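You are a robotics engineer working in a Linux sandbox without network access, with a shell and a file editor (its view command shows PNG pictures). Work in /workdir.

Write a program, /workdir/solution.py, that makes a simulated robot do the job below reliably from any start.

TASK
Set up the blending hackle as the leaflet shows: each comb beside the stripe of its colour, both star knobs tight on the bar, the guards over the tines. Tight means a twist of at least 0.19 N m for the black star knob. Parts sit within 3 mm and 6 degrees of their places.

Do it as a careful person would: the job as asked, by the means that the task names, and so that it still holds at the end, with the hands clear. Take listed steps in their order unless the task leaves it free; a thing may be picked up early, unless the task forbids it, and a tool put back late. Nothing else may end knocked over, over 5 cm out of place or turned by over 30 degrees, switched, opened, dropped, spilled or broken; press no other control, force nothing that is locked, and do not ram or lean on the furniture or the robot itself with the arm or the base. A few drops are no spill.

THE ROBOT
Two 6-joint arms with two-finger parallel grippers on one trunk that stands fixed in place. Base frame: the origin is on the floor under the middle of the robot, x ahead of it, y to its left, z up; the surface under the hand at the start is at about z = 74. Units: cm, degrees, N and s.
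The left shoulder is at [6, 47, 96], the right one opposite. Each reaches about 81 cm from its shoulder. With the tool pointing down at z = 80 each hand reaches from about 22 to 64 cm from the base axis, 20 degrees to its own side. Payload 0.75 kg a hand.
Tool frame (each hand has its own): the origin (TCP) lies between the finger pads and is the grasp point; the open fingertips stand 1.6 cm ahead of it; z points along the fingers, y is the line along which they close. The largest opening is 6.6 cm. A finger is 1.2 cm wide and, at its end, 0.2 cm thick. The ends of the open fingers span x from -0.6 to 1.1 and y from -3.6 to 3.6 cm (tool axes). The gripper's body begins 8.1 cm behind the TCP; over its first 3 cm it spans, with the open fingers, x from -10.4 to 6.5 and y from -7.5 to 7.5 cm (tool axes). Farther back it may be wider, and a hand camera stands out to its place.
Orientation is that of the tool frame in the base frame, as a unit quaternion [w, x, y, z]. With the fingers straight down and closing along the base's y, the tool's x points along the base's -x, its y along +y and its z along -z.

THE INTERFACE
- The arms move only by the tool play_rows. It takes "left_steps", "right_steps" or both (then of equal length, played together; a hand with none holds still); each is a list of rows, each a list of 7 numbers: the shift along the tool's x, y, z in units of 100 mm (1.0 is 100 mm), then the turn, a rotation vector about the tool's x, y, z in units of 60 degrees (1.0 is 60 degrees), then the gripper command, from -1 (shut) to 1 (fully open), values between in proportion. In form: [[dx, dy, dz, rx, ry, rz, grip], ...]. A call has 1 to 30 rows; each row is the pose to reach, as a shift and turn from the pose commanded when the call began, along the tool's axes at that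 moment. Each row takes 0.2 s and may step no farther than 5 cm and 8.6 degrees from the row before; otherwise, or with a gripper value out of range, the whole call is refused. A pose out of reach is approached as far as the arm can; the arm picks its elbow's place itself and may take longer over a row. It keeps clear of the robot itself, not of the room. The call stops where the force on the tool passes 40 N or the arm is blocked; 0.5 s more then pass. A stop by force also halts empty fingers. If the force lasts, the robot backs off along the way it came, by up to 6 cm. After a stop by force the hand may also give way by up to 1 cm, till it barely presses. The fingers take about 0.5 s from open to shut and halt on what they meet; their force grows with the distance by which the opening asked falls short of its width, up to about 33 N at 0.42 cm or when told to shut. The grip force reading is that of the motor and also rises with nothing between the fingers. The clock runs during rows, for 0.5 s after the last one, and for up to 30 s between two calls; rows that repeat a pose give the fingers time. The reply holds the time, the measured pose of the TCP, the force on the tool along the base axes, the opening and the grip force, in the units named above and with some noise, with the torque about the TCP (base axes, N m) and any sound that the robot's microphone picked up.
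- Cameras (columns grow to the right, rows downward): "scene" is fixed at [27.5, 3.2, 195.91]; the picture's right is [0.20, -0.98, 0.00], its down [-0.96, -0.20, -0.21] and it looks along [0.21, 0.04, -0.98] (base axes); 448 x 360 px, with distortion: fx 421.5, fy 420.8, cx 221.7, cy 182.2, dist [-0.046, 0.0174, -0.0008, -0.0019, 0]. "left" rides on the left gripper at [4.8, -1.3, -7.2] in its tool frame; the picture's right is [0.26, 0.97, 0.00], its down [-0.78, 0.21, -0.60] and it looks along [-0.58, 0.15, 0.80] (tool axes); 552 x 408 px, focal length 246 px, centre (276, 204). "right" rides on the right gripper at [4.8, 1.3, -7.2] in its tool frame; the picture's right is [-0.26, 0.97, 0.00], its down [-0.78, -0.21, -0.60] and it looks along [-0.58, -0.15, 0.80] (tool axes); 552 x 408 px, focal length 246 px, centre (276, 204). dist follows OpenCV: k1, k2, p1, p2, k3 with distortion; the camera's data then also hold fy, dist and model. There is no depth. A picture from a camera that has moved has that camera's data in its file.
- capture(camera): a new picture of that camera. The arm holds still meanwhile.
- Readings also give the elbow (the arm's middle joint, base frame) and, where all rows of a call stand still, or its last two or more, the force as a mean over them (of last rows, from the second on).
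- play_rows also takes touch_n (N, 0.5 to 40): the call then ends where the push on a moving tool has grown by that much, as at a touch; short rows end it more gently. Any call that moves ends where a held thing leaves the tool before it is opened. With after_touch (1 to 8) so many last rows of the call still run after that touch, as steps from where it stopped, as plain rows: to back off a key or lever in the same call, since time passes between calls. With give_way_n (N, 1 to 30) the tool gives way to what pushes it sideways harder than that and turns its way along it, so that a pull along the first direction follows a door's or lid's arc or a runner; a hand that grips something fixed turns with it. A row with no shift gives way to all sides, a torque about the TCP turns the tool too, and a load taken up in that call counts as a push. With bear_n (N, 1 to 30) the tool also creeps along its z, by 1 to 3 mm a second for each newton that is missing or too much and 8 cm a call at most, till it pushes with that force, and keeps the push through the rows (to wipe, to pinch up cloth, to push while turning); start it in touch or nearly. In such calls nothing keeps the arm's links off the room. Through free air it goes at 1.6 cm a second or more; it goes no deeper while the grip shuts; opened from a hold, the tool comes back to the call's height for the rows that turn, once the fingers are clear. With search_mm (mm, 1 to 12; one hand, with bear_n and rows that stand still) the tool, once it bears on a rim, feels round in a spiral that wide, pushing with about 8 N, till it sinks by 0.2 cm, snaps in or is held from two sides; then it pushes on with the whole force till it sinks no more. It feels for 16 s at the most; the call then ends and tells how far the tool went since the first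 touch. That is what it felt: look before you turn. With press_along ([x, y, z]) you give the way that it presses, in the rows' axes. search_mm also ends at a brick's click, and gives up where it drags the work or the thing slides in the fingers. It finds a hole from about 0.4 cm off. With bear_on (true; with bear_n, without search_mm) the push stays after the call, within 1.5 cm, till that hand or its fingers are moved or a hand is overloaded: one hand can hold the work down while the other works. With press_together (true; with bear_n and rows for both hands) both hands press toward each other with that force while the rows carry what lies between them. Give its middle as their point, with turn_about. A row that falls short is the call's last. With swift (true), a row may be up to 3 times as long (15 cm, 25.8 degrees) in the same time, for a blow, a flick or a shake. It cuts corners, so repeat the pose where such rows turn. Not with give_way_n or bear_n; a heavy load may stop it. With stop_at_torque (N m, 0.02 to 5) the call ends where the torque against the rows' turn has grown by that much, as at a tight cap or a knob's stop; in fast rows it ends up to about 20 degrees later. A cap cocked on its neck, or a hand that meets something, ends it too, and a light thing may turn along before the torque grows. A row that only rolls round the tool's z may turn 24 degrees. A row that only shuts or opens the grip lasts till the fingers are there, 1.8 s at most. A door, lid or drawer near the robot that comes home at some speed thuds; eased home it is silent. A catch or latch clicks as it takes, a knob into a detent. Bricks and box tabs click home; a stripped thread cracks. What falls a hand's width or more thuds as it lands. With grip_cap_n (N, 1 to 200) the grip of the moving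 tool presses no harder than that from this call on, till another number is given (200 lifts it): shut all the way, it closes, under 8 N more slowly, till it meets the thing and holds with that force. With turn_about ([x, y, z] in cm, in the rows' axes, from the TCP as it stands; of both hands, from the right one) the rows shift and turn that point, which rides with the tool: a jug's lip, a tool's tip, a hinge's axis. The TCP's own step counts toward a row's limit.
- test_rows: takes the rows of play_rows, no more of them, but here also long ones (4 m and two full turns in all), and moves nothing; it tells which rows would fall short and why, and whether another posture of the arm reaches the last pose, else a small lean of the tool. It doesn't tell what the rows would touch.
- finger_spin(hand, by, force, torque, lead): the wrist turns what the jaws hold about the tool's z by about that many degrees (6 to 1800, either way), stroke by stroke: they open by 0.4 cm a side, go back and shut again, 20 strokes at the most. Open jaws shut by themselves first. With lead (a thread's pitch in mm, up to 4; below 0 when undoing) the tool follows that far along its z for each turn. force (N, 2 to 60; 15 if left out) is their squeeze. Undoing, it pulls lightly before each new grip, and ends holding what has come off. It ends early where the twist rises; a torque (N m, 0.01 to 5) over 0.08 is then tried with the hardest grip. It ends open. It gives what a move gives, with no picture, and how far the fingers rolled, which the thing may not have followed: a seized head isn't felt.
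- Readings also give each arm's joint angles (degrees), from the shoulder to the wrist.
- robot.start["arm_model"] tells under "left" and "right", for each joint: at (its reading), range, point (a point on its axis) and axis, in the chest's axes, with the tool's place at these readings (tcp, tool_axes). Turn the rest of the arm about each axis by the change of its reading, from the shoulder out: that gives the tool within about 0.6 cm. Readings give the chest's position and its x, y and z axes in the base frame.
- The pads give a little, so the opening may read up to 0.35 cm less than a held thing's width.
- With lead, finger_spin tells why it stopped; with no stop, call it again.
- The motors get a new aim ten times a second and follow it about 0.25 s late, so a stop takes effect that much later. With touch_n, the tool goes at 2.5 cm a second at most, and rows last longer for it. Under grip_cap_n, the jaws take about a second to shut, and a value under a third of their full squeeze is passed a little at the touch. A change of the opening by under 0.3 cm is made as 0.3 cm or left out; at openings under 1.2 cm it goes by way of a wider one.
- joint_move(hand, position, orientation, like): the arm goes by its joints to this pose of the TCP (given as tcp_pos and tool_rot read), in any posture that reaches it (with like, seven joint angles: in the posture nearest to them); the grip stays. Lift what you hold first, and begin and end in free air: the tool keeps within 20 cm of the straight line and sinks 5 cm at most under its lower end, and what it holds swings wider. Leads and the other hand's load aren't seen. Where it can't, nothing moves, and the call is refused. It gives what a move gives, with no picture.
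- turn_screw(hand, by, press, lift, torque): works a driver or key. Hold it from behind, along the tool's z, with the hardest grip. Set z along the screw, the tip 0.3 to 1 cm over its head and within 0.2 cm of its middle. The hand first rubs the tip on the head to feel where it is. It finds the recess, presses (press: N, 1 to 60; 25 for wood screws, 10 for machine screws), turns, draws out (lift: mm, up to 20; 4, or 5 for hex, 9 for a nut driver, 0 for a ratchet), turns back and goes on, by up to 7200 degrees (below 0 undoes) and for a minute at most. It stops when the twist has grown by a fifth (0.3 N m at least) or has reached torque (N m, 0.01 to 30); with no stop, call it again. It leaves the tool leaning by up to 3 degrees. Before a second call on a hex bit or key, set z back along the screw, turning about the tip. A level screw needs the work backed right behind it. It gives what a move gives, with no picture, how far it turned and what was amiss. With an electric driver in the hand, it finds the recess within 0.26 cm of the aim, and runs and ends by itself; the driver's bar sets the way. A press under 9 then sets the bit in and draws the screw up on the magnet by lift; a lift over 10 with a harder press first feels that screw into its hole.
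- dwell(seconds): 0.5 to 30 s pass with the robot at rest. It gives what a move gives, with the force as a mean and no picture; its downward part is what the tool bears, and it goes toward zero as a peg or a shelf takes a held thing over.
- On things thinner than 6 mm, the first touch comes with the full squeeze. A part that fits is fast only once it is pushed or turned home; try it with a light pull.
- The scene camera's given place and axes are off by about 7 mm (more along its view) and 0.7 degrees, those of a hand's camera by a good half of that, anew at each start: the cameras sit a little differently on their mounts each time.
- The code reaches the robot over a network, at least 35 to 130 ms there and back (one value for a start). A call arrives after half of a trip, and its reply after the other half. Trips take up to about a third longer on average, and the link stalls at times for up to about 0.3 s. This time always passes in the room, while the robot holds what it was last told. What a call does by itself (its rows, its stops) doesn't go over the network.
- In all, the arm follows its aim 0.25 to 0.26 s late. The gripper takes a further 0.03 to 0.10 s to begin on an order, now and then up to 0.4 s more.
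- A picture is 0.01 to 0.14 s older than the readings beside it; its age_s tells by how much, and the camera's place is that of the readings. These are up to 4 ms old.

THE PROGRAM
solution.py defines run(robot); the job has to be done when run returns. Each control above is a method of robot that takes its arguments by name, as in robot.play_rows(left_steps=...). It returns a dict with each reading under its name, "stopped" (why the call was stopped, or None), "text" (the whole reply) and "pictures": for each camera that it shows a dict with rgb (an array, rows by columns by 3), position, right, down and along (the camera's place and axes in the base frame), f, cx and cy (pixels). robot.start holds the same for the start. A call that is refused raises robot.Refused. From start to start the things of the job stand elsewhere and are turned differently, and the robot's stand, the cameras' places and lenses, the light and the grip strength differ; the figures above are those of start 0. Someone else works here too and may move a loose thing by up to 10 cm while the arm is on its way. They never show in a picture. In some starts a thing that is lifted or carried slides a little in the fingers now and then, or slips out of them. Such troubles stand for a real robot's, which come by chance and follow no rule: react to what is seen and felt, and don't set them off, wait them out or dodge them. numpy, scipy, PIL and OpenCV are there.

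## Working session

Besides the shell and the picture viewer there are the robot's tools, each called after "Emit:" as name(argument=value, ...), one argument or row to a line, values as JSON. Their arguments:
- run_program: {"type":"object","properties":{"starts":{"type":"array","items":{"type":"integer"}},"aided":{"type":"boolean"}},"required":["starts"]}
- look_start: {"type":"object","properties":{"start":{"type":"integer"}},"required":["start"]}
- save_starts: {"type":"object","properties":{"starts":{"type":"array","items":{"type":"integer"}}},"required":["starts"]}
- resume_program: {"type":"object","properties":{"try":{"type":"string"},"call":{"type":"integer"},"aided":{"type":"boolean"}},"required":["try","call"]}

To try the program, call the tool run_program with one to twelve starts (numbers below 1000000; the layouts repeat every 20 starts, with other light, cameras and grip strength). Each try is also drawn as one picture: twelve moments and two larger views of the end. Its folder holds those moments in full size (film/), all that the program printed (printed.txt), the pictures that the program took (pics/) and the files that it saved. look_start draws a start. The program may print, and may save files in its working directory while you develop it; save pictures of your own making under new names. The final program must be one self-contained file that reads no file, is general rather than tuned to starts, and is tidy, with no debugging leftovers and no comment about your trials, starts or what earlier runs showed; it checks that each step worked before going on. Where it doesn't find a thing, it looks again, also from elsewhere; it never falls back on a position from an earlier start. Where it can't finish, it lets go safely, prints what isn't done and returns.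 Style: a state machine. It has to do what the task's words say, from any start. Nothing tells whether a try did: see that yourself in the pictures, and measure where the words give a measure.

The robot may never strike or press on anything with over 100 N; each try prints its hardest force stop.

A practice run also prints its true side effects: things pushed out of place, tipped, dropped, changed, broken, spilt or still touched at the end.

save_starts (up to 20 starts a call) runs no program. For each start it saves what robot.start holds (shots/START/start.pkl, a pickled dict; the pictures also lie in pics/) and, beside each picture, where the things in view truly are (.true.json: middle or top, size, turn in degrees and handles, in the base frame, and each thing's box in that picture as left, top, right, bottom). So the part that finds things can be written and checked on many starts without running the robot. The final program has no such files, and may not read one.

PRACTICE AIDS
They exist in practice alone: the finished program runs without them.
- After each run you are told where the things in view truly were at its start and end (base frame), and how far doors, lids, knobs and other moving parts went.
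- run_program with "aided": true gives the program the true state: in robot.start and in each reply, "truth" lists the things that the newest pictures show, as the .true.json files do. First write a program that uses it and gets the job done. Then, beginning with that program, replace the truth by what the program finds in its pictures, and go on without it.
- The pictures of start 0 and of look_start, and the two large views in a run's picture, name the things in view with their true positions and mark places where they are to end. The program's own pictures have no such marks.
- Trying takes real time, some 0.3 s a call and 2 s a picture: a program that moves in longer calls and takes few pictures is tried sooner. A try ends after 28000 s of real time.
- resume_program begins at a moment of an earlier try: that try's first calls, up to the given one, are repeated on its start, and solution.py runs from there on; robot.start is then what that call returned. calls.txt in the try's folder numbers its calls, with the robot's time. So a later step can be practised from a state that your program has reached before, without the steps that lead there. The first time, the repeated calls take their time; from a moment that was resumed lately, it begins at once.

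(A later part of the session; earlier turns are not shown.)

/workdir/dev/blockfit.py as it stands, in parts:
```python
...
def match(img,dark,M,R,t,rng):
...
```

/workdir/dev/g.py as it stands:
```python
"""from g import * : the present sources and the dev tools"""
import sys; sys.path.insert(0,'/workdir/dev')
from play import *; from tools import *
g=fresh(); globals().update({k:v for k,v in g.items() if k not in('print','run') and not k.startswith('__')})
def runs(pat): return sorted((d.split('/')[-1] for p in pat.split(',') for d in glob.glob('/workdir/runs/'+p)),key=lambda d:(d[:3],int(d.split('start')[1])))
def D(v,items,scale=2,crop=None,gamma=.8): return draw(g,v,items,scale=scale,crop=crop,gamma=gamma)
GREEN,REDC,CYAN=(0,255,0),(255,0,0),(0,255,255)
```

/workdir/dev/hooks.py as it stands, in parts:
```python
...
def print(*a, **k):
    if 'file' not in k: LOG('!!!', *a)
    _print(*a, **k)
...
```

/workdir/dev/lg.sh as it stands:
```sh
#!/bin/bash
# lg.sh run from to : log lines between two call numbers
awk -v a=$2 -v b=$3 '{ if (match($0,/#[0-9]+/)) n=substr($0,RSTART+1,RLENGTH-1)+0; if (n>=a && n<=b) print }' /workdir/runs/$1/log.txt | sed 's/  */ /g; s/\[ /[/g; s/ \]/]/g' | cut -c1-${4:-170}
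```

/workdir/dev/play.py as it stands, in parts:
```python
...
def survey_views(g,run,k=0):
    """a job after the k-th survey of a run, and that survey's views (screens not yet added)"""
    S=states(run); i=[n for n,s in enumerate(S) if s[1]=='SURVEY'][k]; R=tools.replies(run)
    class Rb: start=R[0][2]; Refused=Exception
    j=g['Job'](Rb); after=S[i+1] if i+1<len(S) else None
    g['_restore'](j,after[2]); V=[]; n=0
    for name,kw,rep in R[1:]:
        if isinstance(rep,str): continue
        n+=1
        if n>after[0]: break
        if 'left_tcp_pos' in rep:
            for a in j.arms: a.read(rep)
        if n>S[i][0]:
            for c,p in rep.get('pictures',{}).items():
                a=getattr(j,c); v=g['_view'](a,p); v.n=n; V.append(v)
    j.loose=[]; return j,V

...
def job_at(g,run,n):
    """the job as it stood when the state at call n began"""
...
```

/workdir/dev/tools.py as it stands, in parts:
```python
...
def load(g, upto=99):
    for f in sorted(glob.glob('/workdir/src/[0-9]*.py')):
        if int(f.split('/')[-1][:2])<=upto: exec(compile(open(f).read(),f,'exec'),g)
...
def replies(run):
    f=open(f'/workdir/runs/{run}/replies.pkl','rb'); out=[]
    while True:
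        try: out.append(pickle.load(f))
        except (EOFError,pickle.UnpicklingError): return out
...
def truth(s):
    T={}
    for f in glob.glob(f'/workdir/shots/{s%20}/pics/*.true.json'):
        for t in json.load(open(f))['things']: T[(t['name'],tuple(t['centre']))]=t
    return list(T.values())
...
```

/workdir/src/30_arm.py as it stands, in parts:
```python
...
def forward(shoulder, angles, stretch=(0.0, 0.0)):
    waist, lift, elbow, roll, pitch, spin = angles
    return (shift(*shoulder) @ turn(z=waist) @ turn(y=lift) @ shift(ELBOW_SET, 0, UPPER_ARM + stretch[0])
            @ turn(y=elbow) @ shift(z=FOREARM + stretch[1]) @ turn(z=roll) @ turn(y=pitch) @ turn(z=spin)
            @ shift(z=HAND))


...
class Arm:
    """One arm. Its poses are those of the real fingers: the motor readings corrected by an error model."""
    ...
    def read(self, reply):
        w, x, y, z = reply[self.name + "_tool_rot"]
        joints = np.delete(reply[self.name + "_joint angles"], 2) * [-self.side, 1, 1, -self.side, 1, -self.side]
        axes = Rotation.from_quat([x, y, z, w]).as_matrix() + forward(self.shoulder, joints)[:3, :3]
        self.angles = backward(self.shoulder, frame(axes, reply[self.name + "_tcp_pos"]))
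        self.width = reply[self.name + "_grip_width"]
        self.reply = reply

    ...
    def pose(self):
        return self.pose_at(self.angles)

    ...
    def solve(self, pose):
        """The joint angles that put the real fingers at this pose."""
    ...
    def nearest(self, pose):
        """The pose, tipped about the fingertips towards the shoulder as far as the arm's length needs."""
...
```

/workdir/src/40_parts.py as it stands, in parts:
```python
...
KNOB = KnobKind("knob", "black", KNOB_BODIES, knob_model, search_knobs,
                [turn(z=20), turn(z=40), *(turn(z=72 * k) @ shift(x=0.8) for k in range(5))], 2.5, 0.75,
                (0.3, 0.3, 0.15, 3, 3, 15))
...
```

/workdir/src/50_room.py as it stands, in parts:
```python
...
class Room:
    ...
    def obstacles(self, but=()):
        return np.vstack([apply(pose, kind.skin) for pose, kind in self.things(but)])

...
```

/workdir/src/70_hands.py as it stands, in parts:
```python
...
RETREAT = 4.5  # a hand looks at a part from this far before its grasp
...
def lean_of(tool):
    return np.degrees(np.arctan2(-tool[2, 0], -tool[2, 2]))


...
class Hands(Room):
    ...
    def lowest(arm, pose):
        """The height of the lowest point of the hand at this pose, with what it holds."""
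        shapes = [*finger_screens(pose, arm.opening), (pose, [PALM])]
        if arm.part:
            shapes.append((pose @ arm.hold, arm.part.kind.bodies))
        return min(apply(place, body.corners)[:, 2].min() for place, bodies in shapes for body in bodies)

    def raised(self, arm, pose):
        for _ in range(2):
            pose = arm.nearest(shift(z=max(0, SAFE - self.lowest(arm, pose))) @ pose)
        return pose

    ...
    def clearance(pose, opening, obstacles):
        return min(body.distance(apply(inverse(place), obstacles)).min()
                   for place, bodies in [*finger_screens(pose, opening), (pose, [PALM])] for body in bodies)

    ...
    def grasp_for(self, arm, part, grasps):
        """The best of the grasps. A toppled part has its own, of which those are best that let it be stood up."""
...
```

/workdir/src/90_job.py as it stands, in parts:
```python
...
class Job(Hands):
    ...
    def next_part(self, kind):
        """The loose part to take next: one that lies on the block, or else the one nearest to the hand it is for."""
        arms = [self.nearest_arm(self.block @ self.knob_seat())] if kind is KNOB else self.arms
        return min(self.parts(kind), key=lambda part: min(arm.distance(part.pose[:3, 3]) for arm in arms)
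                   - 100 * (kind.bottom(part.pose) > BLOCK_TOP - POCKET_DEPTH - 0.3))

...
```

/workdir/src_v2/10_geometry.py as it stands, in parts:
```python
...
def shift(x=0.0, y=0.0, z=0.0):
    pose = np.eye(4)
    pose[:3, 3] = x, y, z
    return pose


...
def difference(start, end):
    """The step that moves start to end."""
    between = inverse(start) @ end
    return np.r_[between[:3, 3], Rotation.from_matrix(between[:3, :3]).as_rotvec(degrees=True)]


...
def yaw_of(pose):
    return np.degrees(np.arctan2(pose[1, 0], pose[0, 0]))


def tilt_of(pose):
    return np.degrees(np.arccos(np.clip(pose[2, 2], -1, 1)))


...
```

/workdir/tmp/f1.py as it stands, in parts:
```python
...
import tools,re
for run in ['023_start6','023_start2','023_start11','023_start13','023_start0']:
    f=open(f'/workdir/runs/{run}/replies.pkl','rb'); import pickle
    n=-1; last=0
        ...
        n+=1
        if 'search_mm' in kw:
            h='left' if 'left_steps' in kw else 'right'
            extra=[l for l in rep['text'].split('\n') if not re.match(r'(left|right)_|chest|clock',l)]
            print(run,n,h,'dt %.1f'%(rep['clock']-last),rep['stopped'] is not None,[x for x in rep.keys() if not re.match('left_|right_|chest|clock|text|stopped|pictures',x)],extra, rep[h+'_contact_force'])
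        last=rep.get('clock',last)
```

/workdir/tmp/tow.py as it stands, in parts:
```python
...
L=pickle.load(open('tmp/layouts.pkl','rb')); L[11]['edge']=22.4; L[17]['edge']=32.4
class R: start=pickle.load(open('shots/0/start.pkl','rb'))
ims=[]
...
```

```bash
cd /workdir && cat > tmp/f2.py <<'E'
import sys; sys.path.insert(0,'/workdir/dev')
from g import *
def rep_iter(run):
    f=open(f'/workdir/runs/{run}/replies.pkl','rb'); n=-1
    while True:
        try: k,kw,rep=pickle.load(f)
        except Exception: break
        if isinstance(rep,str): continue
        n+=1; yield n,k,kw,rep
def show(run,h,a,b):
    class Rb: Refused=Exception
    for n,k,kw,rep in rep_iter(run):
        if n==0: Rb.start=rep; arm=Arm(Rb,h)
        if n>b: break
        if n>=a-3 and h+'_tcp_pos' in rep:
            prev=forward(arm.shoulder,arm.angles); arm.read(rep); now=forward(arm.shoulder,arm.angles)
            if n>=a and h+'_steps' in kw:
                r=np.array(kw[h+'_steps'][-1])
                print(n,len(kw[h+'_steps']),'cmd',r[:6]*[10,10,10,60,60,60],'got',difference(prev,now),'ang',arm.angles,rep[h+'_contact_force'],rep['stopped'] and 'STOP', 'feel' if 'search_mm' in kw else '')
show('023_start6','right',466,481); print()
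show('023_start6','right',252,268); print()
show('023_start11','left',398,408)
E
python tmp/f2.py
```

```text
466 7 cmd [ 1.72 -0.01  7.07 -0.53  0.09 -0.32] got [ 1.22 -0.08  6.64 -0.43 -0.31 -0.62] ang [ 51.44  22.27 105.44   8.63  42.41 -35.29] [0.1, 0.7, 3.6] None 
468 4 cmd [ 0.24  0.09  0.79 -0.53 -0.32  0.04] got [ 0.25  0.12  0.8  -0.33 -0.14 -0.1 ] ang [ 51.36  23.09 106.08   9.43  41.06 -36.23] [0.2, 1.0, 3.2] None 
470 4 cmd [ 0.18 -0.03  0.87 -0.18  0.22  0.05] got [-0.03 -0.13  0.35  0.19 -0.48  0.03] ang [ 51.24  23.5  106.28   9.78  39.97 -36.65] [-3.8, -2.6, 12.3] None 
472 2 cmd [0. 0. 0. 0. 0. 0.] got [ 0.43  0.14  0.29 -0.01 -1.28 -0.76] ang [ 50.85  23.   108.36  11.52  37.48 -39.32] [3.9, 9.4, 12.9] None feel
474 4 cmd [ 0.    0.03  0.65 -0.74  2.33  0.92] got [-0.01 -0.02  0.03 -0.44  1.31  0.41] ang [ 50.98  23.61 107.1   10.57  39.4  -37.97] [-7.4, -2.7, 20.8] None 
476 9 cmd [-0.32  0.11 -0.27  8.78 -0.93 37.59] got [-0.08  0.25  0.08  8.78 -0.05 37.6 ] ang [ 55.61  22.94 108.4   -4.55  36.88  16.15] [-5.7, -2.3, 18.9] None 
477 14 cmd [ -0.09  -0.14   0.02 -15.66  -0.58 -74.21] got [-0.01 -0.04 -0.02  0.31 -0.02  0.15] ang [ 55.71  22.95 108.34  -5.09  37.    16.84] [-0.3, -0.8, 0.1] None 
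479 15 cmd [ -0.22  -0.15  -0.06  -9.43  -0.49 -44.52] got [  1.1   -1.29   1.24  -9.41  -0.78 -44.31] ang [ 49.45  24.04 110.21  12.42  36.06 -47.95] [-5.4, -5.6, 1.2] None 
480 17 cmd [ 15.7    1.25 -31.47  16.63   2.81  83.63] got [ 15.44   0.86 -31.17  16.14   2.72  83.12] ang [ 30.74 -22.99 110.48  -4.74  83.73  27.65] [5.8, 2.4, 2.8] None 
481 5 cmd [ 3.85 -2.68  1.41 -1.76 -0.33 -8.54] got [ 3.88 -2.79  1.22 -1.72 -0.16 -8.09] ang [ 26.7  -32.28 120.68  -2.53  81.77  15.37] [4.5, 3.7, 4.8] None 

252 2 cmd [-0.04  0.02 -0.   -0.09 -0.15 -0.02] got [-0.    0.01  0.08 -0.21 -0.04 -0.14] ang [ 50.54  22.34 112.3   21.23  26.38 -45.44] [-6.1, -7.9, 2.2] None 
255 3 cmd [ 0.57  0.12  0.83 -0.08  0.25  0.09] got [-0.02 -0.09  0.21 -0.16 -0.44  0.04] ang [ 50.32  22.7  112.29  22.61  25.93 -46.9 ] [-5.4, -11.0, 19.0] None 
259 2 cmd [0. 0. 0. 0. 0. 0.] got [ 0.7   0.13  1.28 -0.17 -2.01 -1.75] ang [ 49.96  25.24 114.43  31.19  20.85 -57.67] [9.0, 14.2, 4.0] None feel
262 12 cmd [ 0.09  0.02  0.52 -0.07  2.32  1.73] got [-0.03  0.01  0.03  0.28  1.67  0.62] ang [ 50.53  25.49 113.32  25.59  22.17 -51.17] [0.2, 2.0, 10.7] None 
265 2 cmd [0. 0. 0. 0. 0. 0.] got [ 0.14 -0.41 -0.04  0.36 -0.04  1.06] ang [ 50.04  25.52 113.32  25.43  21.98 -50.42] [4.8, 2.7, 13.7] None 
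266 5 cmd [-1.75 -0.55 -4.21  0.95 -1.39 -0.23] got [ 0.31  0.37 -2.49 -0.97  2.26 -0.78] ang [ 49.8   21.39 114.06  20.23  27.39 -46.14] [-0.5, 1.7, -5.7] None 
267 19 cmd [ 12.91  -2.5  -32.72  19.9    9.69  74.06] got [ 12.88  -2.5  -32.96  19.02   8.42  73.87] ang [ 29.93 -24.79 111.11  -3.99  83.69  27.14] [4.1, 2.6, -0.5] None 
268 5 cmd [-3.37  1.57  3.68  2.41  0.33 10.71] got [-2.97  1.18  3.62  2.61  0.79 10.93] ang [ 30.13 -16.31 109.6   -5.89  78.84  39.14] [-4.4, -3.1, -2.6] None 

399 4 cmd [ 0.22  0.03  0.8  -0.46  0.09 -0.86] got [ 0.03  0.02  0.34 -0.33 -0.15 -1.09] ang [-63.93  26.11 102.11   2.63  39.15  -9.86] [-3.3, 4.0, 12.5] None 
401 2 cmd [0. 0. 0. 0. 0. 0.] got [ 0.21  0.01  0.32 -0.1  -1.14 -0.39] ang [-64.07  25.89 103.62   3.25  36.77 -10.92] [9.1, -12.7, 4.9] None feel
403 3 cmd [0.17 0.06 0.62 0.03 1.98 0.56] got [-0.02 -0.01  0.    0.    0.74  0.27] ang [-64.03  26.2  102.9    2.98  37.9  -10.38] [1.6, -0.2, 10.9] None 
405 9 cmd [-0.3  -0.01 -0.36  8.4  -0.17 38.29] got [-0.07  0.08 -0.    8.49  0.48 38.23] ang [-60.14  27.42 100.56 -10.47  41.98  42.01] [1.8, 0.4, 7.6] None 
406 14 cmd [  0.03  -0.11   0.06 -15.91   0.5  -74.19] got [  0.8   -1.16   0.81 -15.71   3.26 -73.29] ang [-67.64  29.06  99.5   11.59  46.26 -55.16] [-3.0, 8.1, 1.7] None 
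407 16 cmd [  2.1   28.69 -26.78  -2.25   0.36 -18.42] got [  2.21  28.56 -26.45  -1.75   0.3  -18.6 ] ang [-31.57 -24.37 112.05   4.92  83.68 -30.37] [4.7, -3.0, 1.5] None 
408 5 cmd [ 3.28  2.65  1.55  1.74 -0.05  8.95] got [ 3.4   2.65  1.41  1.58 -0.03  8.87] ang [-27.86 -32.69 121.64   2.9   81.5  -17.67] [4.7, -3.2, 3.7] None 
```

```bash
cd /workdir && cat >> dev/g.py <<'E'
def rep_iter(run):
    f=open(f'/workdir/runs/{run}/replies.pkl','rb'); n=-1
    while True:
        try: k,kw,rep=pickle.load(f)
        except Exception: break
        if isinstance(rep,str): continue
        n+=1; yield n,k,kw,rep
E
cat > tmp/f3.py <<'E'
import sys; sys.path.insert(0,'/workdir/dev')
from g import *
for n,k,kw,rep in rep_iter('023_start6'):
    if n in (472,477,):
        print(n,{a:(np.round(b,3).tolist() if 'steps' not in a else np.round(b,2)[[0,1,-1]].tolist()) if a!='right_steps' or len(b)>2 else b for a,b in kw.items()}); print('\n'.join(l for l in rep['text'].split('\n') if not l.startswith('left') and not l.startswith('chest')))
    if n>480: break
E
python tmp/f3.py; sed -n 470,482p runs/023_start6/calls.txt | cut -c1-200
```

```text
472 {'bear_n': 8, 'search_mm': 4, 'press_along': [0.203, -0.012, 0.979], 'right_steps': [[0.0, 0.0, 0.0, 0.0, 0.0, 0.0, -1.0], [0.0, 0.0, 0.0, 0.0, 0.0, 0.0, -1.0]]}
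clock: 855.0
right_tcp_pos: [31.74, -11.54, 82.06]
right_tool_rot: [0.09, -0.649, 0.751, 0.078]
right_contact_force: [3.9, 9.4, 12.9]
right_mean force: [-0.43, 0.88, 10.43]
right_torque: [-0.18, 0.15, 0.09]
right_grip_width: 2.44
right_grip_force: 32.5
right_joint angles: [50.9, 23.0, 0.0, 108.4, 11.5, 37.5, -39.3]
right_elbow: [16.91, -33.72, 121.29]
right joints allow a turn about the tool's z of: [210.0, -130.0]
the right tool went since the first touch: [-0.22, -0.33, -0.36]
477 {'right_steps': [[0.0, 0.0, 0.0, 0.0, 0.0, 0.0, 0.03], [0.01, -0.01, -0.07, -0.03, -0.01, -0.12, 0.03], [-0.01, -0.01, 0.0, -0.26, -0.01, -1.24, 0.03]]}
clock: 861.6
right_tcp_pos: [31.56, -11.41, 81.99]
right_tool_rot: [0.1, -0.361, 0.926, 0.036]
right_contact_force: [-0.3, -0.8, 0.1]
right_torque: [0.16, -0.03, -0.04]
right_grip_width: 3.45
right_grip_force: 0.1
right_joint angles: [55.7, 22.9, 0.0, 108.4, -5.1, 37.0, 16.8]
right_elbow: [15.7, -32.8, 121.29]
right hand out of reach, approached as far as the arm can: row 1 (row 1: the arm can't take that pose from this posture; short by 0.0 cm and 3.0 degrees)
right joints allow a turn about the tool's z of: [160.0, -190.0]
470 837.9 s play_rows
471 838.1 s capture
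472 855.0 s play_rows
473 855.1 s capture
474 856.7 s play_rows
475 856.8 s capture
476 859.3 s play_rows
477 861.6 s play_rows
478 861.8 s capture
479 865.5 s play_rows
480 869.6 s play_rows
481 871.2 s play_rows
482 871.4 s capture
```

```bash
cd /workdir && cat > tmp/f4.py <<'E'
import sys; sys.path.insert(0,'/workdir/dev')
from g import *
import collections
for run in runs('022_*,023_*'):
    out=[]
    for n,k,kw,rep in rep_iter(run):
        if n>900: break
        if k=='play_rows':
            extra=[l for l in rep['text'].split('\n') if not re.match(r'(left|right)_|chest|clock|(left|right) joints allow|the (left|right) tool went',l) and 'sank' not in l]
            if extra: out.append((n,len(kw.get('left_steps',kw.get('right_steps'))),extra))
    print(run)
    for o in out[:8]: print('   ',o[0],o[1],[e[:210] for e in o[2]])
E
python tmp/f4.py
```

```text
022_start0
022_start1
    413 30 ['stopped in row 27 (left hand): the torque grew by the amount asked; the commanded pose is now the measured one']
    419 2 ["left hand out of reach, approached as far as the arm can: row 1 (row 1: the arm can't take that pose from this posture; short by 0.0 cm and 3.0 degrees)"]
    663 30 ['stopped in row 21 (right hand): the torque grew by the amount asked; the commanded pose is now the measured one']
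022_start5
022_start9
023_start0
023_start2
    321 2 ["right hand out of reach, approached as far as the arm can: row 1 (row 1: the arm can't take that pose from this posture; short by 0.0 cm and 3.0 degrees)"]
023_start3
    44 4 ['stopped in row 4 (right hand): the held thing left the tool; the commanded pose is now the measured one']
023_start4
023_start6
    435 30 ['stopped in row 10 (left hand): the torque grew by the amount asked; the commanded pose is now the measured one']
    439 30 ['stopped in row 13 (left hand): the torque grew by the amount asked; the commanded pose is now the measured one']
    443 30 ['stopped in row 4 (left hand): the torque grew by the amount asked; the commanded pose is now the measured one']
    447 30 ['stopped in row 4 (left hand): the torque grew by the amount asked; the commanded pose is now the measured one']
    477 14 ["right hand out of reach, approached as far as the arm can: row 1 (row 1: the arm can't take that pose from this posture; short by 0.0 cm and 3.0 degrees)"]
    618 30 ['stopped in row 12 (right hand): the torque grew by the amount asked; the commanded pose is now the measured one']
    622 30 ['stopped in row 4 (right hand): the torque grew by the amount asked; the commanded pose is now the measured one']
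023_start7
023_start8
023_start10
023_start11
    325 14 ['heard: thud']
    551 30 ['stopped in row 8 (left hand): the torque grew by the amount asked; the commanded pose is now the measured one']
    555 30 ['stopped in row 7 (left hand): the torque grew by the amount asked; the commanded pose is now the measured one']
    574 30 ['stopped in row 13 (left hand): the torque grew by the amount asked; the commanded pose is now the measured one']
023_start13
    504 2 ["left hand out of reach, approached as far as the arm can: row 1 (row 1: the arm can't take that pose from this posture; short by 0.0 cm and 3.0 degrees)"]
    533 19 ['stops so far: 1, the hardest at 40 N', 'stopped in row 15 (right hand): the force on the tool passed its limit at 40 N (the readings are from after the stop); the commanded pose is now the measured one']
    534 15 ['stops so far: 1, the hardest at 40 N']
    535 5 ['stops so far: 1, the hardest at 40 N']
    538 16 ['stops so far: 1, the hardest at 40 N']
    541 9 ['stops so far: 1, the hardest at 40 N']
    544 9 ['stops so far: 1, the hardest at 40 N']
    546 8 ['stops so far: 1, the hardest at 40 N']
```

```bash
cd /workdir && ./dev/lg.sh 023_start11 298 327 190 | grep -v see_block; ./dev/lg.sh 023_start11 393 403 190 | grep -v see_block;  ./dev/lg.sh 023_start6 310 320 190 | grep -v see_block;  ./dev/lg.sh 023_start13 376 386 190 | grep -v see_block
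```

```text
 #298 t470 r rows 5 tip [40.23 3.51 78.31] miss [-0.01 -0.06 -0.14] lean 25 w 3.85 F [0.0, 0.5, -5.3] 
=== CHOOSE #298 t470 real 458
=== KNOB #298 t470 real 458
 #299 t476 r rows 23 tip [29.06 -34.91 105.97] miss [0.06 0.09 -0.03] lean 10 w 3.85 F [6.3, 3.4, 3.6] 
 #300 t480 l rows 17 tip [39.77 4.26 79.54] miss [-0.05 0.1 0.1] lean 12 w 4.05 F [1.5, -0.8, 4.4] 
 sight #301l share 1.00 n 73 knob [40.29 3.55 75.83] yaw 51 tilt 1 off [0.05 0.14 0.05 -0.44 0.83 1.8]
 #302 grip l 3.9 -> 4.05 0.0
 #303 t483 l rows 6 tip [40.18 3.6 74.94] miss [-0.1 0.06 -0.14] lean 12 w 4.05 F [-1.1, 1.5, 2.8] 
 #304 grip l 0.0 -> 2.46 32.4
 #305 t486 l rows 5 tip [40.24 3.79 77.71] miss [-0.04 0.17 -0.25] lean 12 w 2.46 F [0.7, -1.0, -7.2] 
 see_held #306l share 0.92 n 71 knob moved [-0.01 -0.04 -0.07 -0.03 -0.03 0.38]
 #307 t489 l rows 13 tip [26.54 4.9 88.84] miss [0.26 -0.03 0.06] lean 12 w 2.46 F [5.4, -8.8, -1.6] 
 see_held #308l share 0.95 n 72 knob moved [-0.01 -0.04 -0.08 -0.29 -0. 0.15]
 aim #308l MISS [0.27 -0.02 9.14]
 #309 t491 l rows 8 tip [26.36 4.84 81.76] miss [0.07 -0.09 0.15] lean 12 w 2.46 F [0.1, -1.5, 3.8] 
 see_held #310l share 0.95 n 72 knob moved [-0. -0.05 -0.08 0.14 0.4 0.25]
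 aim #310l MISS [0.08 -0.11 2.06]
 #311 t493 l rows 3 tip [26.25 4.89 80.98] miss [-0.01 -0.05 0.07] lean 12 w 2.46 F [1.1, -1.3, 3.7] 
 see_held #312l share 0.86 n 65 knob moved [-0. -0.05 -0.09 -0.1 0.4 0.1]
 aim #312l MISS [-0. -0.07 1.28]
 #313 t494 l rows 4 tip [26.26 4.9 80.62] miss [-0. -0.06 0.52] lean 12 w 2.46 F [0.1, 2.3, 11.5] push [1.81 -3.6 -6.35] twist 0.05
 aim #314l MISS [0.01 -0.06 0.89]
 feel FEEL [26.29 4.98 80.3] chest axes: [[1.0, 0.0, 0.0002], [0.0, 1.0, 0.0], [-0.0002, 0.0, 1.0]]
 aim #316l MISS [-0.01 0.01 0.58]
 #317 t513 l rows 4 tip [26.3 4.98 80.29] miss [0.01 0. 0.17] lean 12 w 2.46 F [-4.0, -1.4, 14.8] push [-0.23 0.6 0.19] twist 0.07
 aim #318l MISS [0.01 -0.01 0.57]
=== TIGHTEN #318 t513 real 508
 #319 t516 l rows 9 tip [26.34 5. 80.28] miss [-0.02 0.12 -0.17] lean 12 w 2.46 F [-5.5, 1.8, 7.4] push [-0.55 0.92 2.62] twist 0.07
 #320 t521 l rows 14 tip [26.83 5.27 80.] miss [0.48 0.39 -0.45] lean 12 w 3.52 F [-1.9, 1.2, 1.3] 
 fit_seated #321l KNOB 0.75 82 z 0.67
 #322 t523 l rows 3 tip [26.61 5.28 80.22] miss [0.25 0.41 -0.3] lean 12 w 3.48 F [-0.3, -1.0, -6.2] 
 #323 grip l 0.0 -> 2.66 32.9
 #324 t527 l rows 14 tip [26.54 5.05 80.59] miss [0.18 0.19 0.07] lean 12 w 2.66 F [-2.1, 3.6, 3.5] push [0.94 -3.56 -2.11] twist 0.06
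#325 SOUND ['heard: thud']
 #325 t531 l rows 13 tip [26.67 5.09 80.55] miss [0.31 0.23 0.03] lean 12 w 3.37 F [-2.5, 6.2, 2.0] 
 fit_seated #326l KNOB 0.10 10 z 0.14
 tighten #326l share 0.10 n 10 TIGHT []
!!! tighten: the knob is not on its stud
=== RECOVER #326 t531 real 529
=== SURVEY #326 t531 real 529
 #327 t536 l rows 16 tip [28.89 34.57 105.93] miss [-0.11 -0.43 -0.07] lean 10 w 3.37 F [4.0, -2.6, 1.7] 
 #393 t666 l rows 13 tip [26.52 5.32 88.81] miss [0.06 -0.08 0.08] lean 12 w 2.53 F [5.3, -10.2, -1.4] 
 see_held #394l share 0.94 n 75 knob moved [-0.02 -0.02 -0.07 0.35 -0.28 0.48]
 aim #394l MISS [0.02 -0.14 9.14]
 #395 t668 l rows 8 tip [26.6 5.39 81.8] miss [0.1 -0.05 0.23] lean 12 w 2.53 F [2.7, -1.6, 2.9] 
 see_held #396l share 0.93 n 74 knob moved [-0.02 -0.02 -0.08 0.17 -0.2 -0.01]
 aim #396l MISS [0.1 -0.11 2.13]
 #397 t670 l rows 4 tip [26.51 5.42 80.96] miss [-0. -0.08 0.09] lean 12 w 2.53 F [0.3, -0.8, 2.4] 
 see_held #398l share 0.84 n 69 knob moved [-0.02 -0.02 -0.08 0.36 -0.1 -1.02]
 aim #398l MISS [0.02 -0.08 1.27]
 #399 t671 l rows 4 tip [26.56 5.38 80.62] miss [0.07 -0.11 0.52] lean 12 w 2.53 F [-3.3, 4.0, 12.5] push [2.38 -4.69 -7.87] twist 0.07
 aim #400l MISS [0.04 -0.11 0.92]
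 feel FEEL [26.5 5.47 80.25] chest axes: [[1.0, 0.0, -0.0001], [0.0, 1.0, 0.0002], [0.0001, -0.0002, 1.0]]
 aim #402l MISS [0. -0.03 0.59]
 #403 t690 l rows 3 tip [26.5 5.47 80.26] miss [-0.02 -0.01 0.19] lean 13 w 2.53 F [1.6, -0.2, 10.9] push [-2.49 4.75 3.97] twist 0.02
 #310 t512 l rows 8 tip [37.29 12.74 81.92] miss [0.19 0.04 0.22] lean 12 w 2.44 F [0.7, -0.9, 3.1] 
 see_held #311l share 0.88 n 65 knob moved [0.02 0.07 -0.19 0.19 -0.06 -0.18]
 aim #311l MISS [0.22 0.04 2.14]
 #312 t514 l rows 4 tip [37.07 12.72 81.08] miss [-0.01 0.01 0.1] lean 12 w 2.44 F [1.7, -1.0, 3.3] 
 see_held #313l share 0.85 n 64 knob moved [0.03 0.06 -0.19 0.61 0.69 0.29]
 aim #313l MISS [0.01 0.02 1.31]
 #314 t516 l rows 4 tip [37.07 12.78 80.49] miss [0. 0.09 0.31] lean 12 w 2.44 F [-8.4, 8.7, 8.7] push [0.63 -1.08 0.17] twist 0.02
 aim #315l MISS [0.04 0.07 0.73]
 #316 t517 l rows 2 tip [37.07 12.78 80.49] miss [0.03 0.06 0.33] lean 12 w 2.44 F [-5.8, 6.8, 8.7] push [1.16 -1.63 -1.31] twist 0.01
 aim #317l MISS [0.04 0.07 0.73]
=== TIGHTEN #317 t517 real 473
 #318 t520 l rows 9 tip [37.27 12.56 80.48] miss [0.27 0.17 0.03] lean 12 w 2.44 F [-6.0, 7.6, 3.5] push [-2.59 1.71 2.13] twist 0.07
 #319 t523 l rows 13 tip [36.9 12.42 80.36] miss [-0.1 0.03 -0.09] lean 12 w 3.45 F [7.0, -6.6, -4.3] 
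 fit_seated #320l KNOB 1.00 106 z 0.65
 #376 t569 l rows 8 tip [35.51 7.54 82.2] miss [0.07 -0.06 0.29] lean 12 w 2.48 F [1.0, -0.9, 2.7] 
 see_held #377l share 0.84 n 85 knob moved [0.02 0.01 -0.07 0.4 1.1 0.49]
 aim #377l MISS [0.07 -0.03 2.16]
 #378 t571 l rows 4 tip [35.4 7.6 81.2] miss [-0.04 0.01 -0.04] lean 12 w 2.48 F [0.3, 0.3, 2.8] 
 see_held #379l share 0.78 n 79 knob moved [0.02 0.01 -0.08 0.84 1.33 -0.58]
 aim #379l MISS [-0.05 -0. 1.16]
 #380 t572 l rows 3 tip [35.47 7.64 80.72] miss [0.03 0.03 0.28] lean 12 w 2.48 F [1.3, -0.4, 13.2] push [5.02 -6.8 -9.26] twist 0.06
 aim #381l MISS [-0. 0.05 0.66]
 #382 t573 l rows 2 tip [35.46 7.64 80.72] miss [-0. 0.05 0.26] lean 12 w 2.48 F [0.8, 0.1, 11.3] push [4.83 -6.52 -8.41] twist 0.05
 aim #383l MISS [-0. 0.04 0.66]
=== TIGHTEN #383 t573 real 576
 #384 t576 l rows 9 tip [35.38 7.73 80.7] miss [-0.05 0.03 0.25] lean 12 w 2.48 F [-6.8, 7.9, 5.8] push [2.34 -3.18 -2.79] twist 0.00
 #385 t580 l rows 13 tip [35.32 7.84 80.28] miss [-0.11 0.14 -0.17] lean 12 w 3.46 F [-5.8, 7.4, 1.3] 
 fit_seated #386l KNOB 0.95 109 z 0.61
```

```bash
cd /workdir && cat > tmp/l1.py <<'E'
import sys; sys.path.insert(0,'/workdir/dev')
import tools, numpy as np
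for s in range(20):
    T=tools.truth(s); o=[]
    for key in ('hackle block','comb tray','bar tray','clamp bar','knob'):
        for t in T:
            if key in t['name']: o.append('%s(%.0f,%.0f,%s)'%(key.split()[-1][:2] if 'tray' not in key else key[0]+'T',t['centre'][0],t['centre'][1],('%.0f'%t.get('turn',t.get('yaw',0)) if 'knob' not in key else '%.1f'%t['centre'][2])))
    print(s,' '.join(dict.fromkeys(o)))
print(T[0].keys())
E
python tmp/l1.py; grep -h -m1 "spot.*edge" runs/02[0-3]_*/log.txt | sed 's/.*edge//' | tr '\n' ' '; ls -d runs/02[0-3]_* | sed 's/.*start//' | tr '\n' ' '
```

```text
0 bl(55,-0,-6) bT(53,-31,-98) ba(54,-22,-8) kn(38,-40,75.5) kn(43,-37,75.5)
1 bl(45,1,-137) cT(43,34,-86) bT(43,-33,-97) ba(44,-24,-7) kn(34,-39,75.5) kn(38,-41,75.5)
2 bl(54,3,-165) bT(55,-35,-103) ba(57,-27,-13) kn(40,-40,75.5) kn(58,-44,75.5)
3 bl(52,1,-85) cT(48,34,-100) bT(51,-33,-88) ba(51,-25,2) kn(36,-42,75.5) kn(52,-41,75.5)
4 bl(52,6,-14) cT(47,32,-93) bT(49,-34,-96) ba(53,-23,11) kn(34,-48,75.3) kn(46,-43,75.5)
5 bl(54,-3,-175) ba(48,-28,-1) kn(35,-41,75.5) kn(44,-43,75.5)
6 bl(47,-3,-148) cT(43,34,-100) bT(45,-34,-99) ba(51,-26,-16) kn(38,-45,75.5) kn(42,-43,75.5)
7 bl(51,7,168) cT(48,35,-95) bT(48,-35,-91) ba(49,-13,156) kn(34,-40,75.5) kn(42,-41,75.5)
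8 bl(54,-6,3) ba(53,-21,-13) kn(42,-44,75.5) kn(51,-44,75.5)
9 bl(42,4,-8) cT(44,35,-87) bT(46,-35,-92) ba(40,-25,0) kn(33,-44,75.5) kn(42,-43,75.5)
10 bl(57,-5,20) ba(55,-24,-5) kn(60,-44,75.5)
11 bl(42,-5,-29) cT(39,35,-83) bT(39,-35,-89) ba(42,-26,-5) kn(34,-46,75.5) kn(47,-42,75.5)
12 bl(48,-4,-148) cT(44,29,-90) bT(45,-39,-95) ba(41,-19,-169) kn(30,-43,75.5) kn(35,-45,75.5)
13 bl(48,-14,-178) cT(49,26,-87) bT(48,-36,-85) ba(45,-24,-178) kn(43,-50,75.1)
14 bl(45,-9,-45) cT(43,24,-88) bT(46,-40,-85) ba(45,-31,5) kn(34,-48,75.5) kn(53,-50,75.5)
15 bl(42,-12,-15) cT(43,30,-99) bT(46,-38,-89) ba(40,-29,15) kn(32,-47,75.5) kn(47,-48,75.5)
16 bl(48,3,15) cT(48,34,-97) bT(47,-30,-83) ba(46,-22,7) kn(33,-43,75.5) kn(50,-40,75.5)
17 bl(53,-11,49) bT(54,-45,-101) ba(58,-35,178) kn(37,-51,75.5) kn(54,-55,75.5)
18 bl(51,4,-21) bT(53,-32,-90) ba(53,-24,0) kn(39,-37,75.5) kn(58,-44,75.5)
19 bl(47,-6,-155) cT(48,33,-93) bT(51,-34,-86) ba(57,-26,-175) kn(47,-45,75.5) kn(59,-44,75.5)
dict_keys(['name', 'centre', 'size', 'yaw', 'tilt', 'foot_top_z', 'box'])
 32.1   32.6   31.6   27.1   26.9   27.6   21.6   27.1   32.1   22.4   32.1   22.4   27.4   22.4   32.1   22.4   27.4   22.4   32.1   32.4   17.1   27.1   31.6   27.1   26.9   21.6   26.9   31.9  0 10 2 3 4 5 6 7 8 9 0 1 5 9 0 1 5 9 0 10 11 13 2 3 4 6 7 8 
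```

```bash
cd /workdir && ./dev/lg.sh 023_start2 341 357 170 | grep -v see_block; echo; ./dev/lg.sh 023_start0 477 487 170 | grep -v see_block; echo;  ./dev/lg.sh 023_start13 506 511 170 | grep -v see_block; ./dev/lg.sh 023_start13 532 534 170 | grep -v see_block | tail -8
```

```text
 seated #341r share 0.91 n 150 CONFIRM bar True denials 0 views 1 [0.04 -0.06 -0.01 -0.04 -0.01 -0.06]
 spot blue comb edge 31.6 
 -> 0
 spot red comb edge 31.6 
 -> 0
 spot bar edge 31.6 
 -> 0
 spot share 0.66 n 79 guard edge 31.6 
 [61.95 -31.92 77.96] yaw 172 tilt 2 0.98 93
 [53.75 -37.65 77.62] yaw 167 tilt 1 0.97 113
 [61.96 -31.89 77.92] yaw 172 tilt 2 0.98 93
 [53.75 -37.68 77.66] yaw 167 tilt 1 0.97 113
 [57.12 -48.07 77.67] yaw 167 tilt 4 0.66 79
 [38.12 -28.4 77.9] yaw 77 tilt 1 0.71 74
 [60.47 -39.21 77.66] yaw 167 tilt 1 0.86 68
 [56.4 -31.11 77.8] yaw 173 tilt 1 0.69 74
 -> 2
 spot share 0.97 n 30 knob edge 31.6 
 [39.64 -39.57 76.25] yaw 17 tilt 0 1.00 31
 [57.24 -43.53 76.37] yaw -23 tilt 0 1.00 31
 [57.23 -43.52 76.4] yaw -21 tilt 0 1.00 31
 [39.59 -39.52 76.44] yaw 7 tilt 0 0.97 30
 -> 2
=== CHOOSE #341 t513 real 484
=== KNOB #341 t513 real 484
 #342 t520 r rows 15 tip [38.52 -40.88 79.6] miss [0.17 0.08 0.03] lean 25 w 3.95 F [0.2, -0.9, 2.9] 
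 sight #343r share 0.91 n 71 knob [39.54 -39.59 76.38] yaw 18 tilt 0 off [-0.11 0.01 0.13 -0.13 0.25 0.74]
 #344 grip r 3.9 -> 3.95 0.1
 #345 t524 r rows 8 tip [39.25 -39.58 75.47] miss [-0.28 0.01 -0.16] lean 25 w 3.95 F [-3.6, -0.6, 3.8] 
 #346 grip r 0.0 -> 2.52 31.1
 #347 t527 r rows 6 tip [39.34 -39.66 78.37] miss [0.06 -0.06 -0.07] lean 24 w 2.52 F [0.1, -0.2, -5.7] 
 see_held #348r share 0.82 n 64 knob moved [0. 0. 0. 0. 0. 0.]
 #350 t535 r rows 31 tip [49.8 -0.12 76.34] miss [-0.1 0.02 -0.01] lean 25 w 2.47 F [-7.1, -5.9, 2.4] 
 see_held #351r share 0.75 n 57 knob moved [0.01 0.01 -0.03 0.6 0.01 -9.98]
!!! knob: the right hand can't reach there
=== RECOVER #351 t535 real 502
 #353 t544 r rows 36 tip [36.55 -47.71 75.86] miss [0.13 0.01 -0.52] lean 25 w 2.47 F [0.8, 0.5, 2.9] 
 see_held #354r share 0.61 n 50 knob moved [-0.06 -0.02 0.04 1.52 1.66 -8.86]
 #355 t547 r rows 7 tip [36.61 -47.81 74.82] miss [0.1 -0.12 0.16] lean 26 w 2.47 F [-3.6, -1.2, 12.4] push [4.19 0.92 -8.88] twist 0.01
 #356 grip r 3.9 -> 3.88 0.2
 #357 t551 r rows 7 tip [36.69 -47.88 78.19] miss [0.01 -0.07 -0.15] lean 26 w 3.88 F [2.7, -0.5, -5.5] 
=== SURVEY #357 t551 real 515

 #477 t780 l rows 5 tip [52.16 0.74 78.62] miss [0.13 -0.17 0.23] lean 26 w 3.92 F [12.2, -10.3, -5.1] 
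=== CHOOSE #477 t780 real 720
=== KNOB #477 t780 real 720
 #478 t784 l rows 10 tip [51.69 2.93 79.27] miss [-0.05 0.05 0.05] lean 25 w 3.92 F [-1.5, 1.4, 3.2] 
 sight #479l share 0.93 n 66 knob [52.05 0.93 75.89] yaw 99 tilt 0 off [-0.07 -0.05 0. 0.55 0.04 1.05]
 #480 grip l 3.9 -> 3.92 0.0
 #481 t787 l rows 7 tip [52.05 1.03 75.03] miss [0.01 0.09 -0.11] lean 25 w 3.92 F [-11.3, 9.4, 4.3] 
 #482 grip l 0.0 -> 2.52 32.8
 #483 t790 l rows 5 tip [51.94 0.81 77.94] miss [-0.1 -0.03 -0.01] lean 26 w 2.52 F [1.4, -0.9, -5.1] 
 see_held #484l share 0.78 n 67 knob moved [0. 0. 0. 0. 0. 0.]
 #485 t794 l rows 13 tip [51.88 0.96 76.53] miss [-0.01 -0.18 0.09] lean 24 w 2.52 F [-10.8, 10.1, 2.7] 
 see_held #486l share 0.74 n 68 knob moved [0. 0. 0. 0. 0. 0.]
!!! knob: the left hand can't reach there
=== RECOVER #486 t794 real 733
 #487 t799 l rows 14 tip [51.9 2.04 75.35] miss [-0.19 0.09 -1.02] lean 25 w 2.52 F [-6.6, 6.9, 3.6] 

 #506 t846 l rows 5 tip [35.5 7.81 82.75] miss [-0.15 0.2 -0.26] lean 12 w 3.4 F [0.6, 0.1, -5.4] 
=== CHOOSE #506 t846 real 896
=== KNOB #506 t846 real 896
 #507 t850 l rows 15 tip [28.84 34.79 106.21] miss [-0.16 -0.21 0.21] lean 10 w 3.4 F [4.8, -3.7, 3.1] 
 #508 t854 r rows 16 tip [43.01 -49.59 80.06] miss [0.07 -0.26 0.05] lean 12 w 3.93 F [1.7, 0.3, 3.8] 
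 sight #509r share 0.78 n 54 knob [43.34 -50.49 75.87] yaw -175 tilt 46 off [0.25 -0.22 -0.49 -12.2 67.27 -160.12]
!!! knob: the knob lies otherwise than it seemed
=== CHOOSE #509 t854 real 903
=== STAND_UP #509 t854 real 903
!!! stand_up: something is in the right hand's way
=== RECOVER #510 t861 real 907
=== SURVEY #510 t861 real 907
 #511 t865 r rows 18 tip [29.36 -36.18 105.46] miss [0.36 -1.18 -0.54] lean 9 w 3.93 F [5.9, 2.7, 3.8] 
 -> 1
=== CHOOSE #532 t898 real 934
=== STAND_UP #532 t898 real 934
#533 STOP play_rows {} clock: 905.3
!!! stand_up: the right arm was stopped: stopped in row 15 (right hand): the force on the tool passed its limit at 40 N (the readings are from after the stop); the comman
=== RECOVER #533 t905 real 937
=== SURVEY #533 t905 real 937
 #534 t909 r rows 15 tip [28.98 -34.9 106.23] miss [-0.02 0.1 0.23] lean 10 w 3.99 F [5.9, 3.4, 3.0] 
```

```bash
cd /workdir && cat > tmp/f5.py <<'E'
import sys; sys.path.insert(0,'/workdir/dev')
from g import *
run='023_start13'
j=job_at(g,run,532); arm=j.right
part=j.next_part(KNOB); print(part.pose.round(2))
for p in j.loose: print(p.kind.name,p.pose[:3,3],yaw_of(p.pose),tilt_of(p.pose))
gr=j.grasp_for(arm,part,[]); pose=part.pose@gr; print('lean in knob',lean_of(gr),'tool',pose.round(2),arm.solve(pose), j.lowest(arm,pose))
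hover=arm.nearest(pose@shift(z=-RETREAT)); print(arm.solve(hover), arm.solve(j.raised(arm,hover)), j.clearance(hover,4,j.obstacles([part])))
for n,k,kw,rep in rep_iter(run):
    if n in (509,510,532,533,556) and 'right_tcp_pos' in rep: print(n,rep['right_tcp_pos'],rep['right_joint angles'],rep['right_contact_force'],rep['right_elbow'])
    if n>556: break
print(pickle.load(open('shots/0/start.pkl','rb'))['arm_model']['right'])
E
python tmp/f5.py
```

```text
[[  0.98   0.12   0.13  43.28]
 [  0.01   0.7   -0.71 -50.56]
 [ -0.18   0.7    0.69  75.66]
 [  0.     0.     0.     1.  ]]
guard [ 47.91 -32.47  77.68] 4.967130825248354 0.0
guard [ 48.41 -37.88  77.7 ] 4.881555970098187 0.0
knob [ 43.28 -50.56  75.66] 0.34920545421214744 46.3616185314877
lean in knob 8.3616185314877 tool [[ -0.14   0.98  -0.11  43.43]
 [  0.78   0.18   0.61 -51.37]
 [  0.62  -0.    -0.79  76.04]
 [  0.     0.     0.     1.  ]] [-21.45  40.26 100.13  29.72  66.52  37.09] 74.63849135376773
[-24.44  37.29  96.46  26.78  73.2   39.13] [-24.38  26.25  94.04  25.41  84.82  46.19] 4.882673300158188
510 [43.43, -52.72, 79.65] [-22.1, 36.3, 0.0, 97.3, 27.5, 73.0, 39.8] [1.3, 9.0, 8.3] [26.91, -55.52, 116.7]
533 [43.13, -52.94, 88.11] [-21.6, 25.9, 0.0, 95.4, 24.2, 83.3, 45.9] [3.2, -2.1, -1.6] [23.21, -53.8, 120.39]
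556 [43.87, -52.71, 79.37] [-21.8, 37.5, 0.0, 95.6, 27.2, 73.7, 39.1] [1.1, 7.0, 7.7] [27.3, -55.52, 116.2]
{'at': [50.69, 9.5, 0.0, 74.88, -0.1, 96.43, 50.45], 'range': [[-175.0, 175.0], [-104.0, 70.0], [0.0, 0.0], [2.0, 178.0], [-175.0, 175.0], [-105.0, 126.0], [-175.0, 175.0]], 'point': [[6.0, -47.0, -4.81], [6.0, -47.0, 0.0], [6.0, -47.0, 0.0], [12.86, -38.63, 28.61], [25.47, -23.23, 30.57], [31.77, -15.53, 31.55], [31.69, -15.65, 21.07]], 'axis': [[0.0, 0.0, 1.0], [-0.7737, 0.6335, 0.0], [0.0, 0.0, 0.0], [-0.7737, 0.6335, 0.0], [0.6304, 0.77, 0.098], [-0.7736, 0.6336, -0.0017], [-0.0076, -0.012, -0.9999]], 'slides': [False, False, False, False, False, False, False], 'tcp': [31.62, -15.77, 11.57], 'tool_axes': [[-1.0, -0.0032, 0.0069], [-0.0033, 0.9999, -0.012], [-0.0068, -0.012, -0.9999]]}
```

```bash
cd /workdir && cat > tmp/f6.py <<'E'
import cv2,numpy as np,glob
ims=[cv2.imread(f'shots/{s}/pics/000_scene.png') for s in range(20)]
ims=[cv2.resize(i,None,fx=.85,fy=.85,interpolation=cv2.INTER_AREA) for i in ims]
for k,i in enumerate(ims): cv2.putText(i,str(k),(5,25),0,.9,(0,255,255),2)
cv2.imwrite('tmp/a.png',np.vstack([np.hstack(ims[r*5:r*5+5]) for r in range(4)]))
E
python tmp/f6.py
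```

```text
(no output)
```

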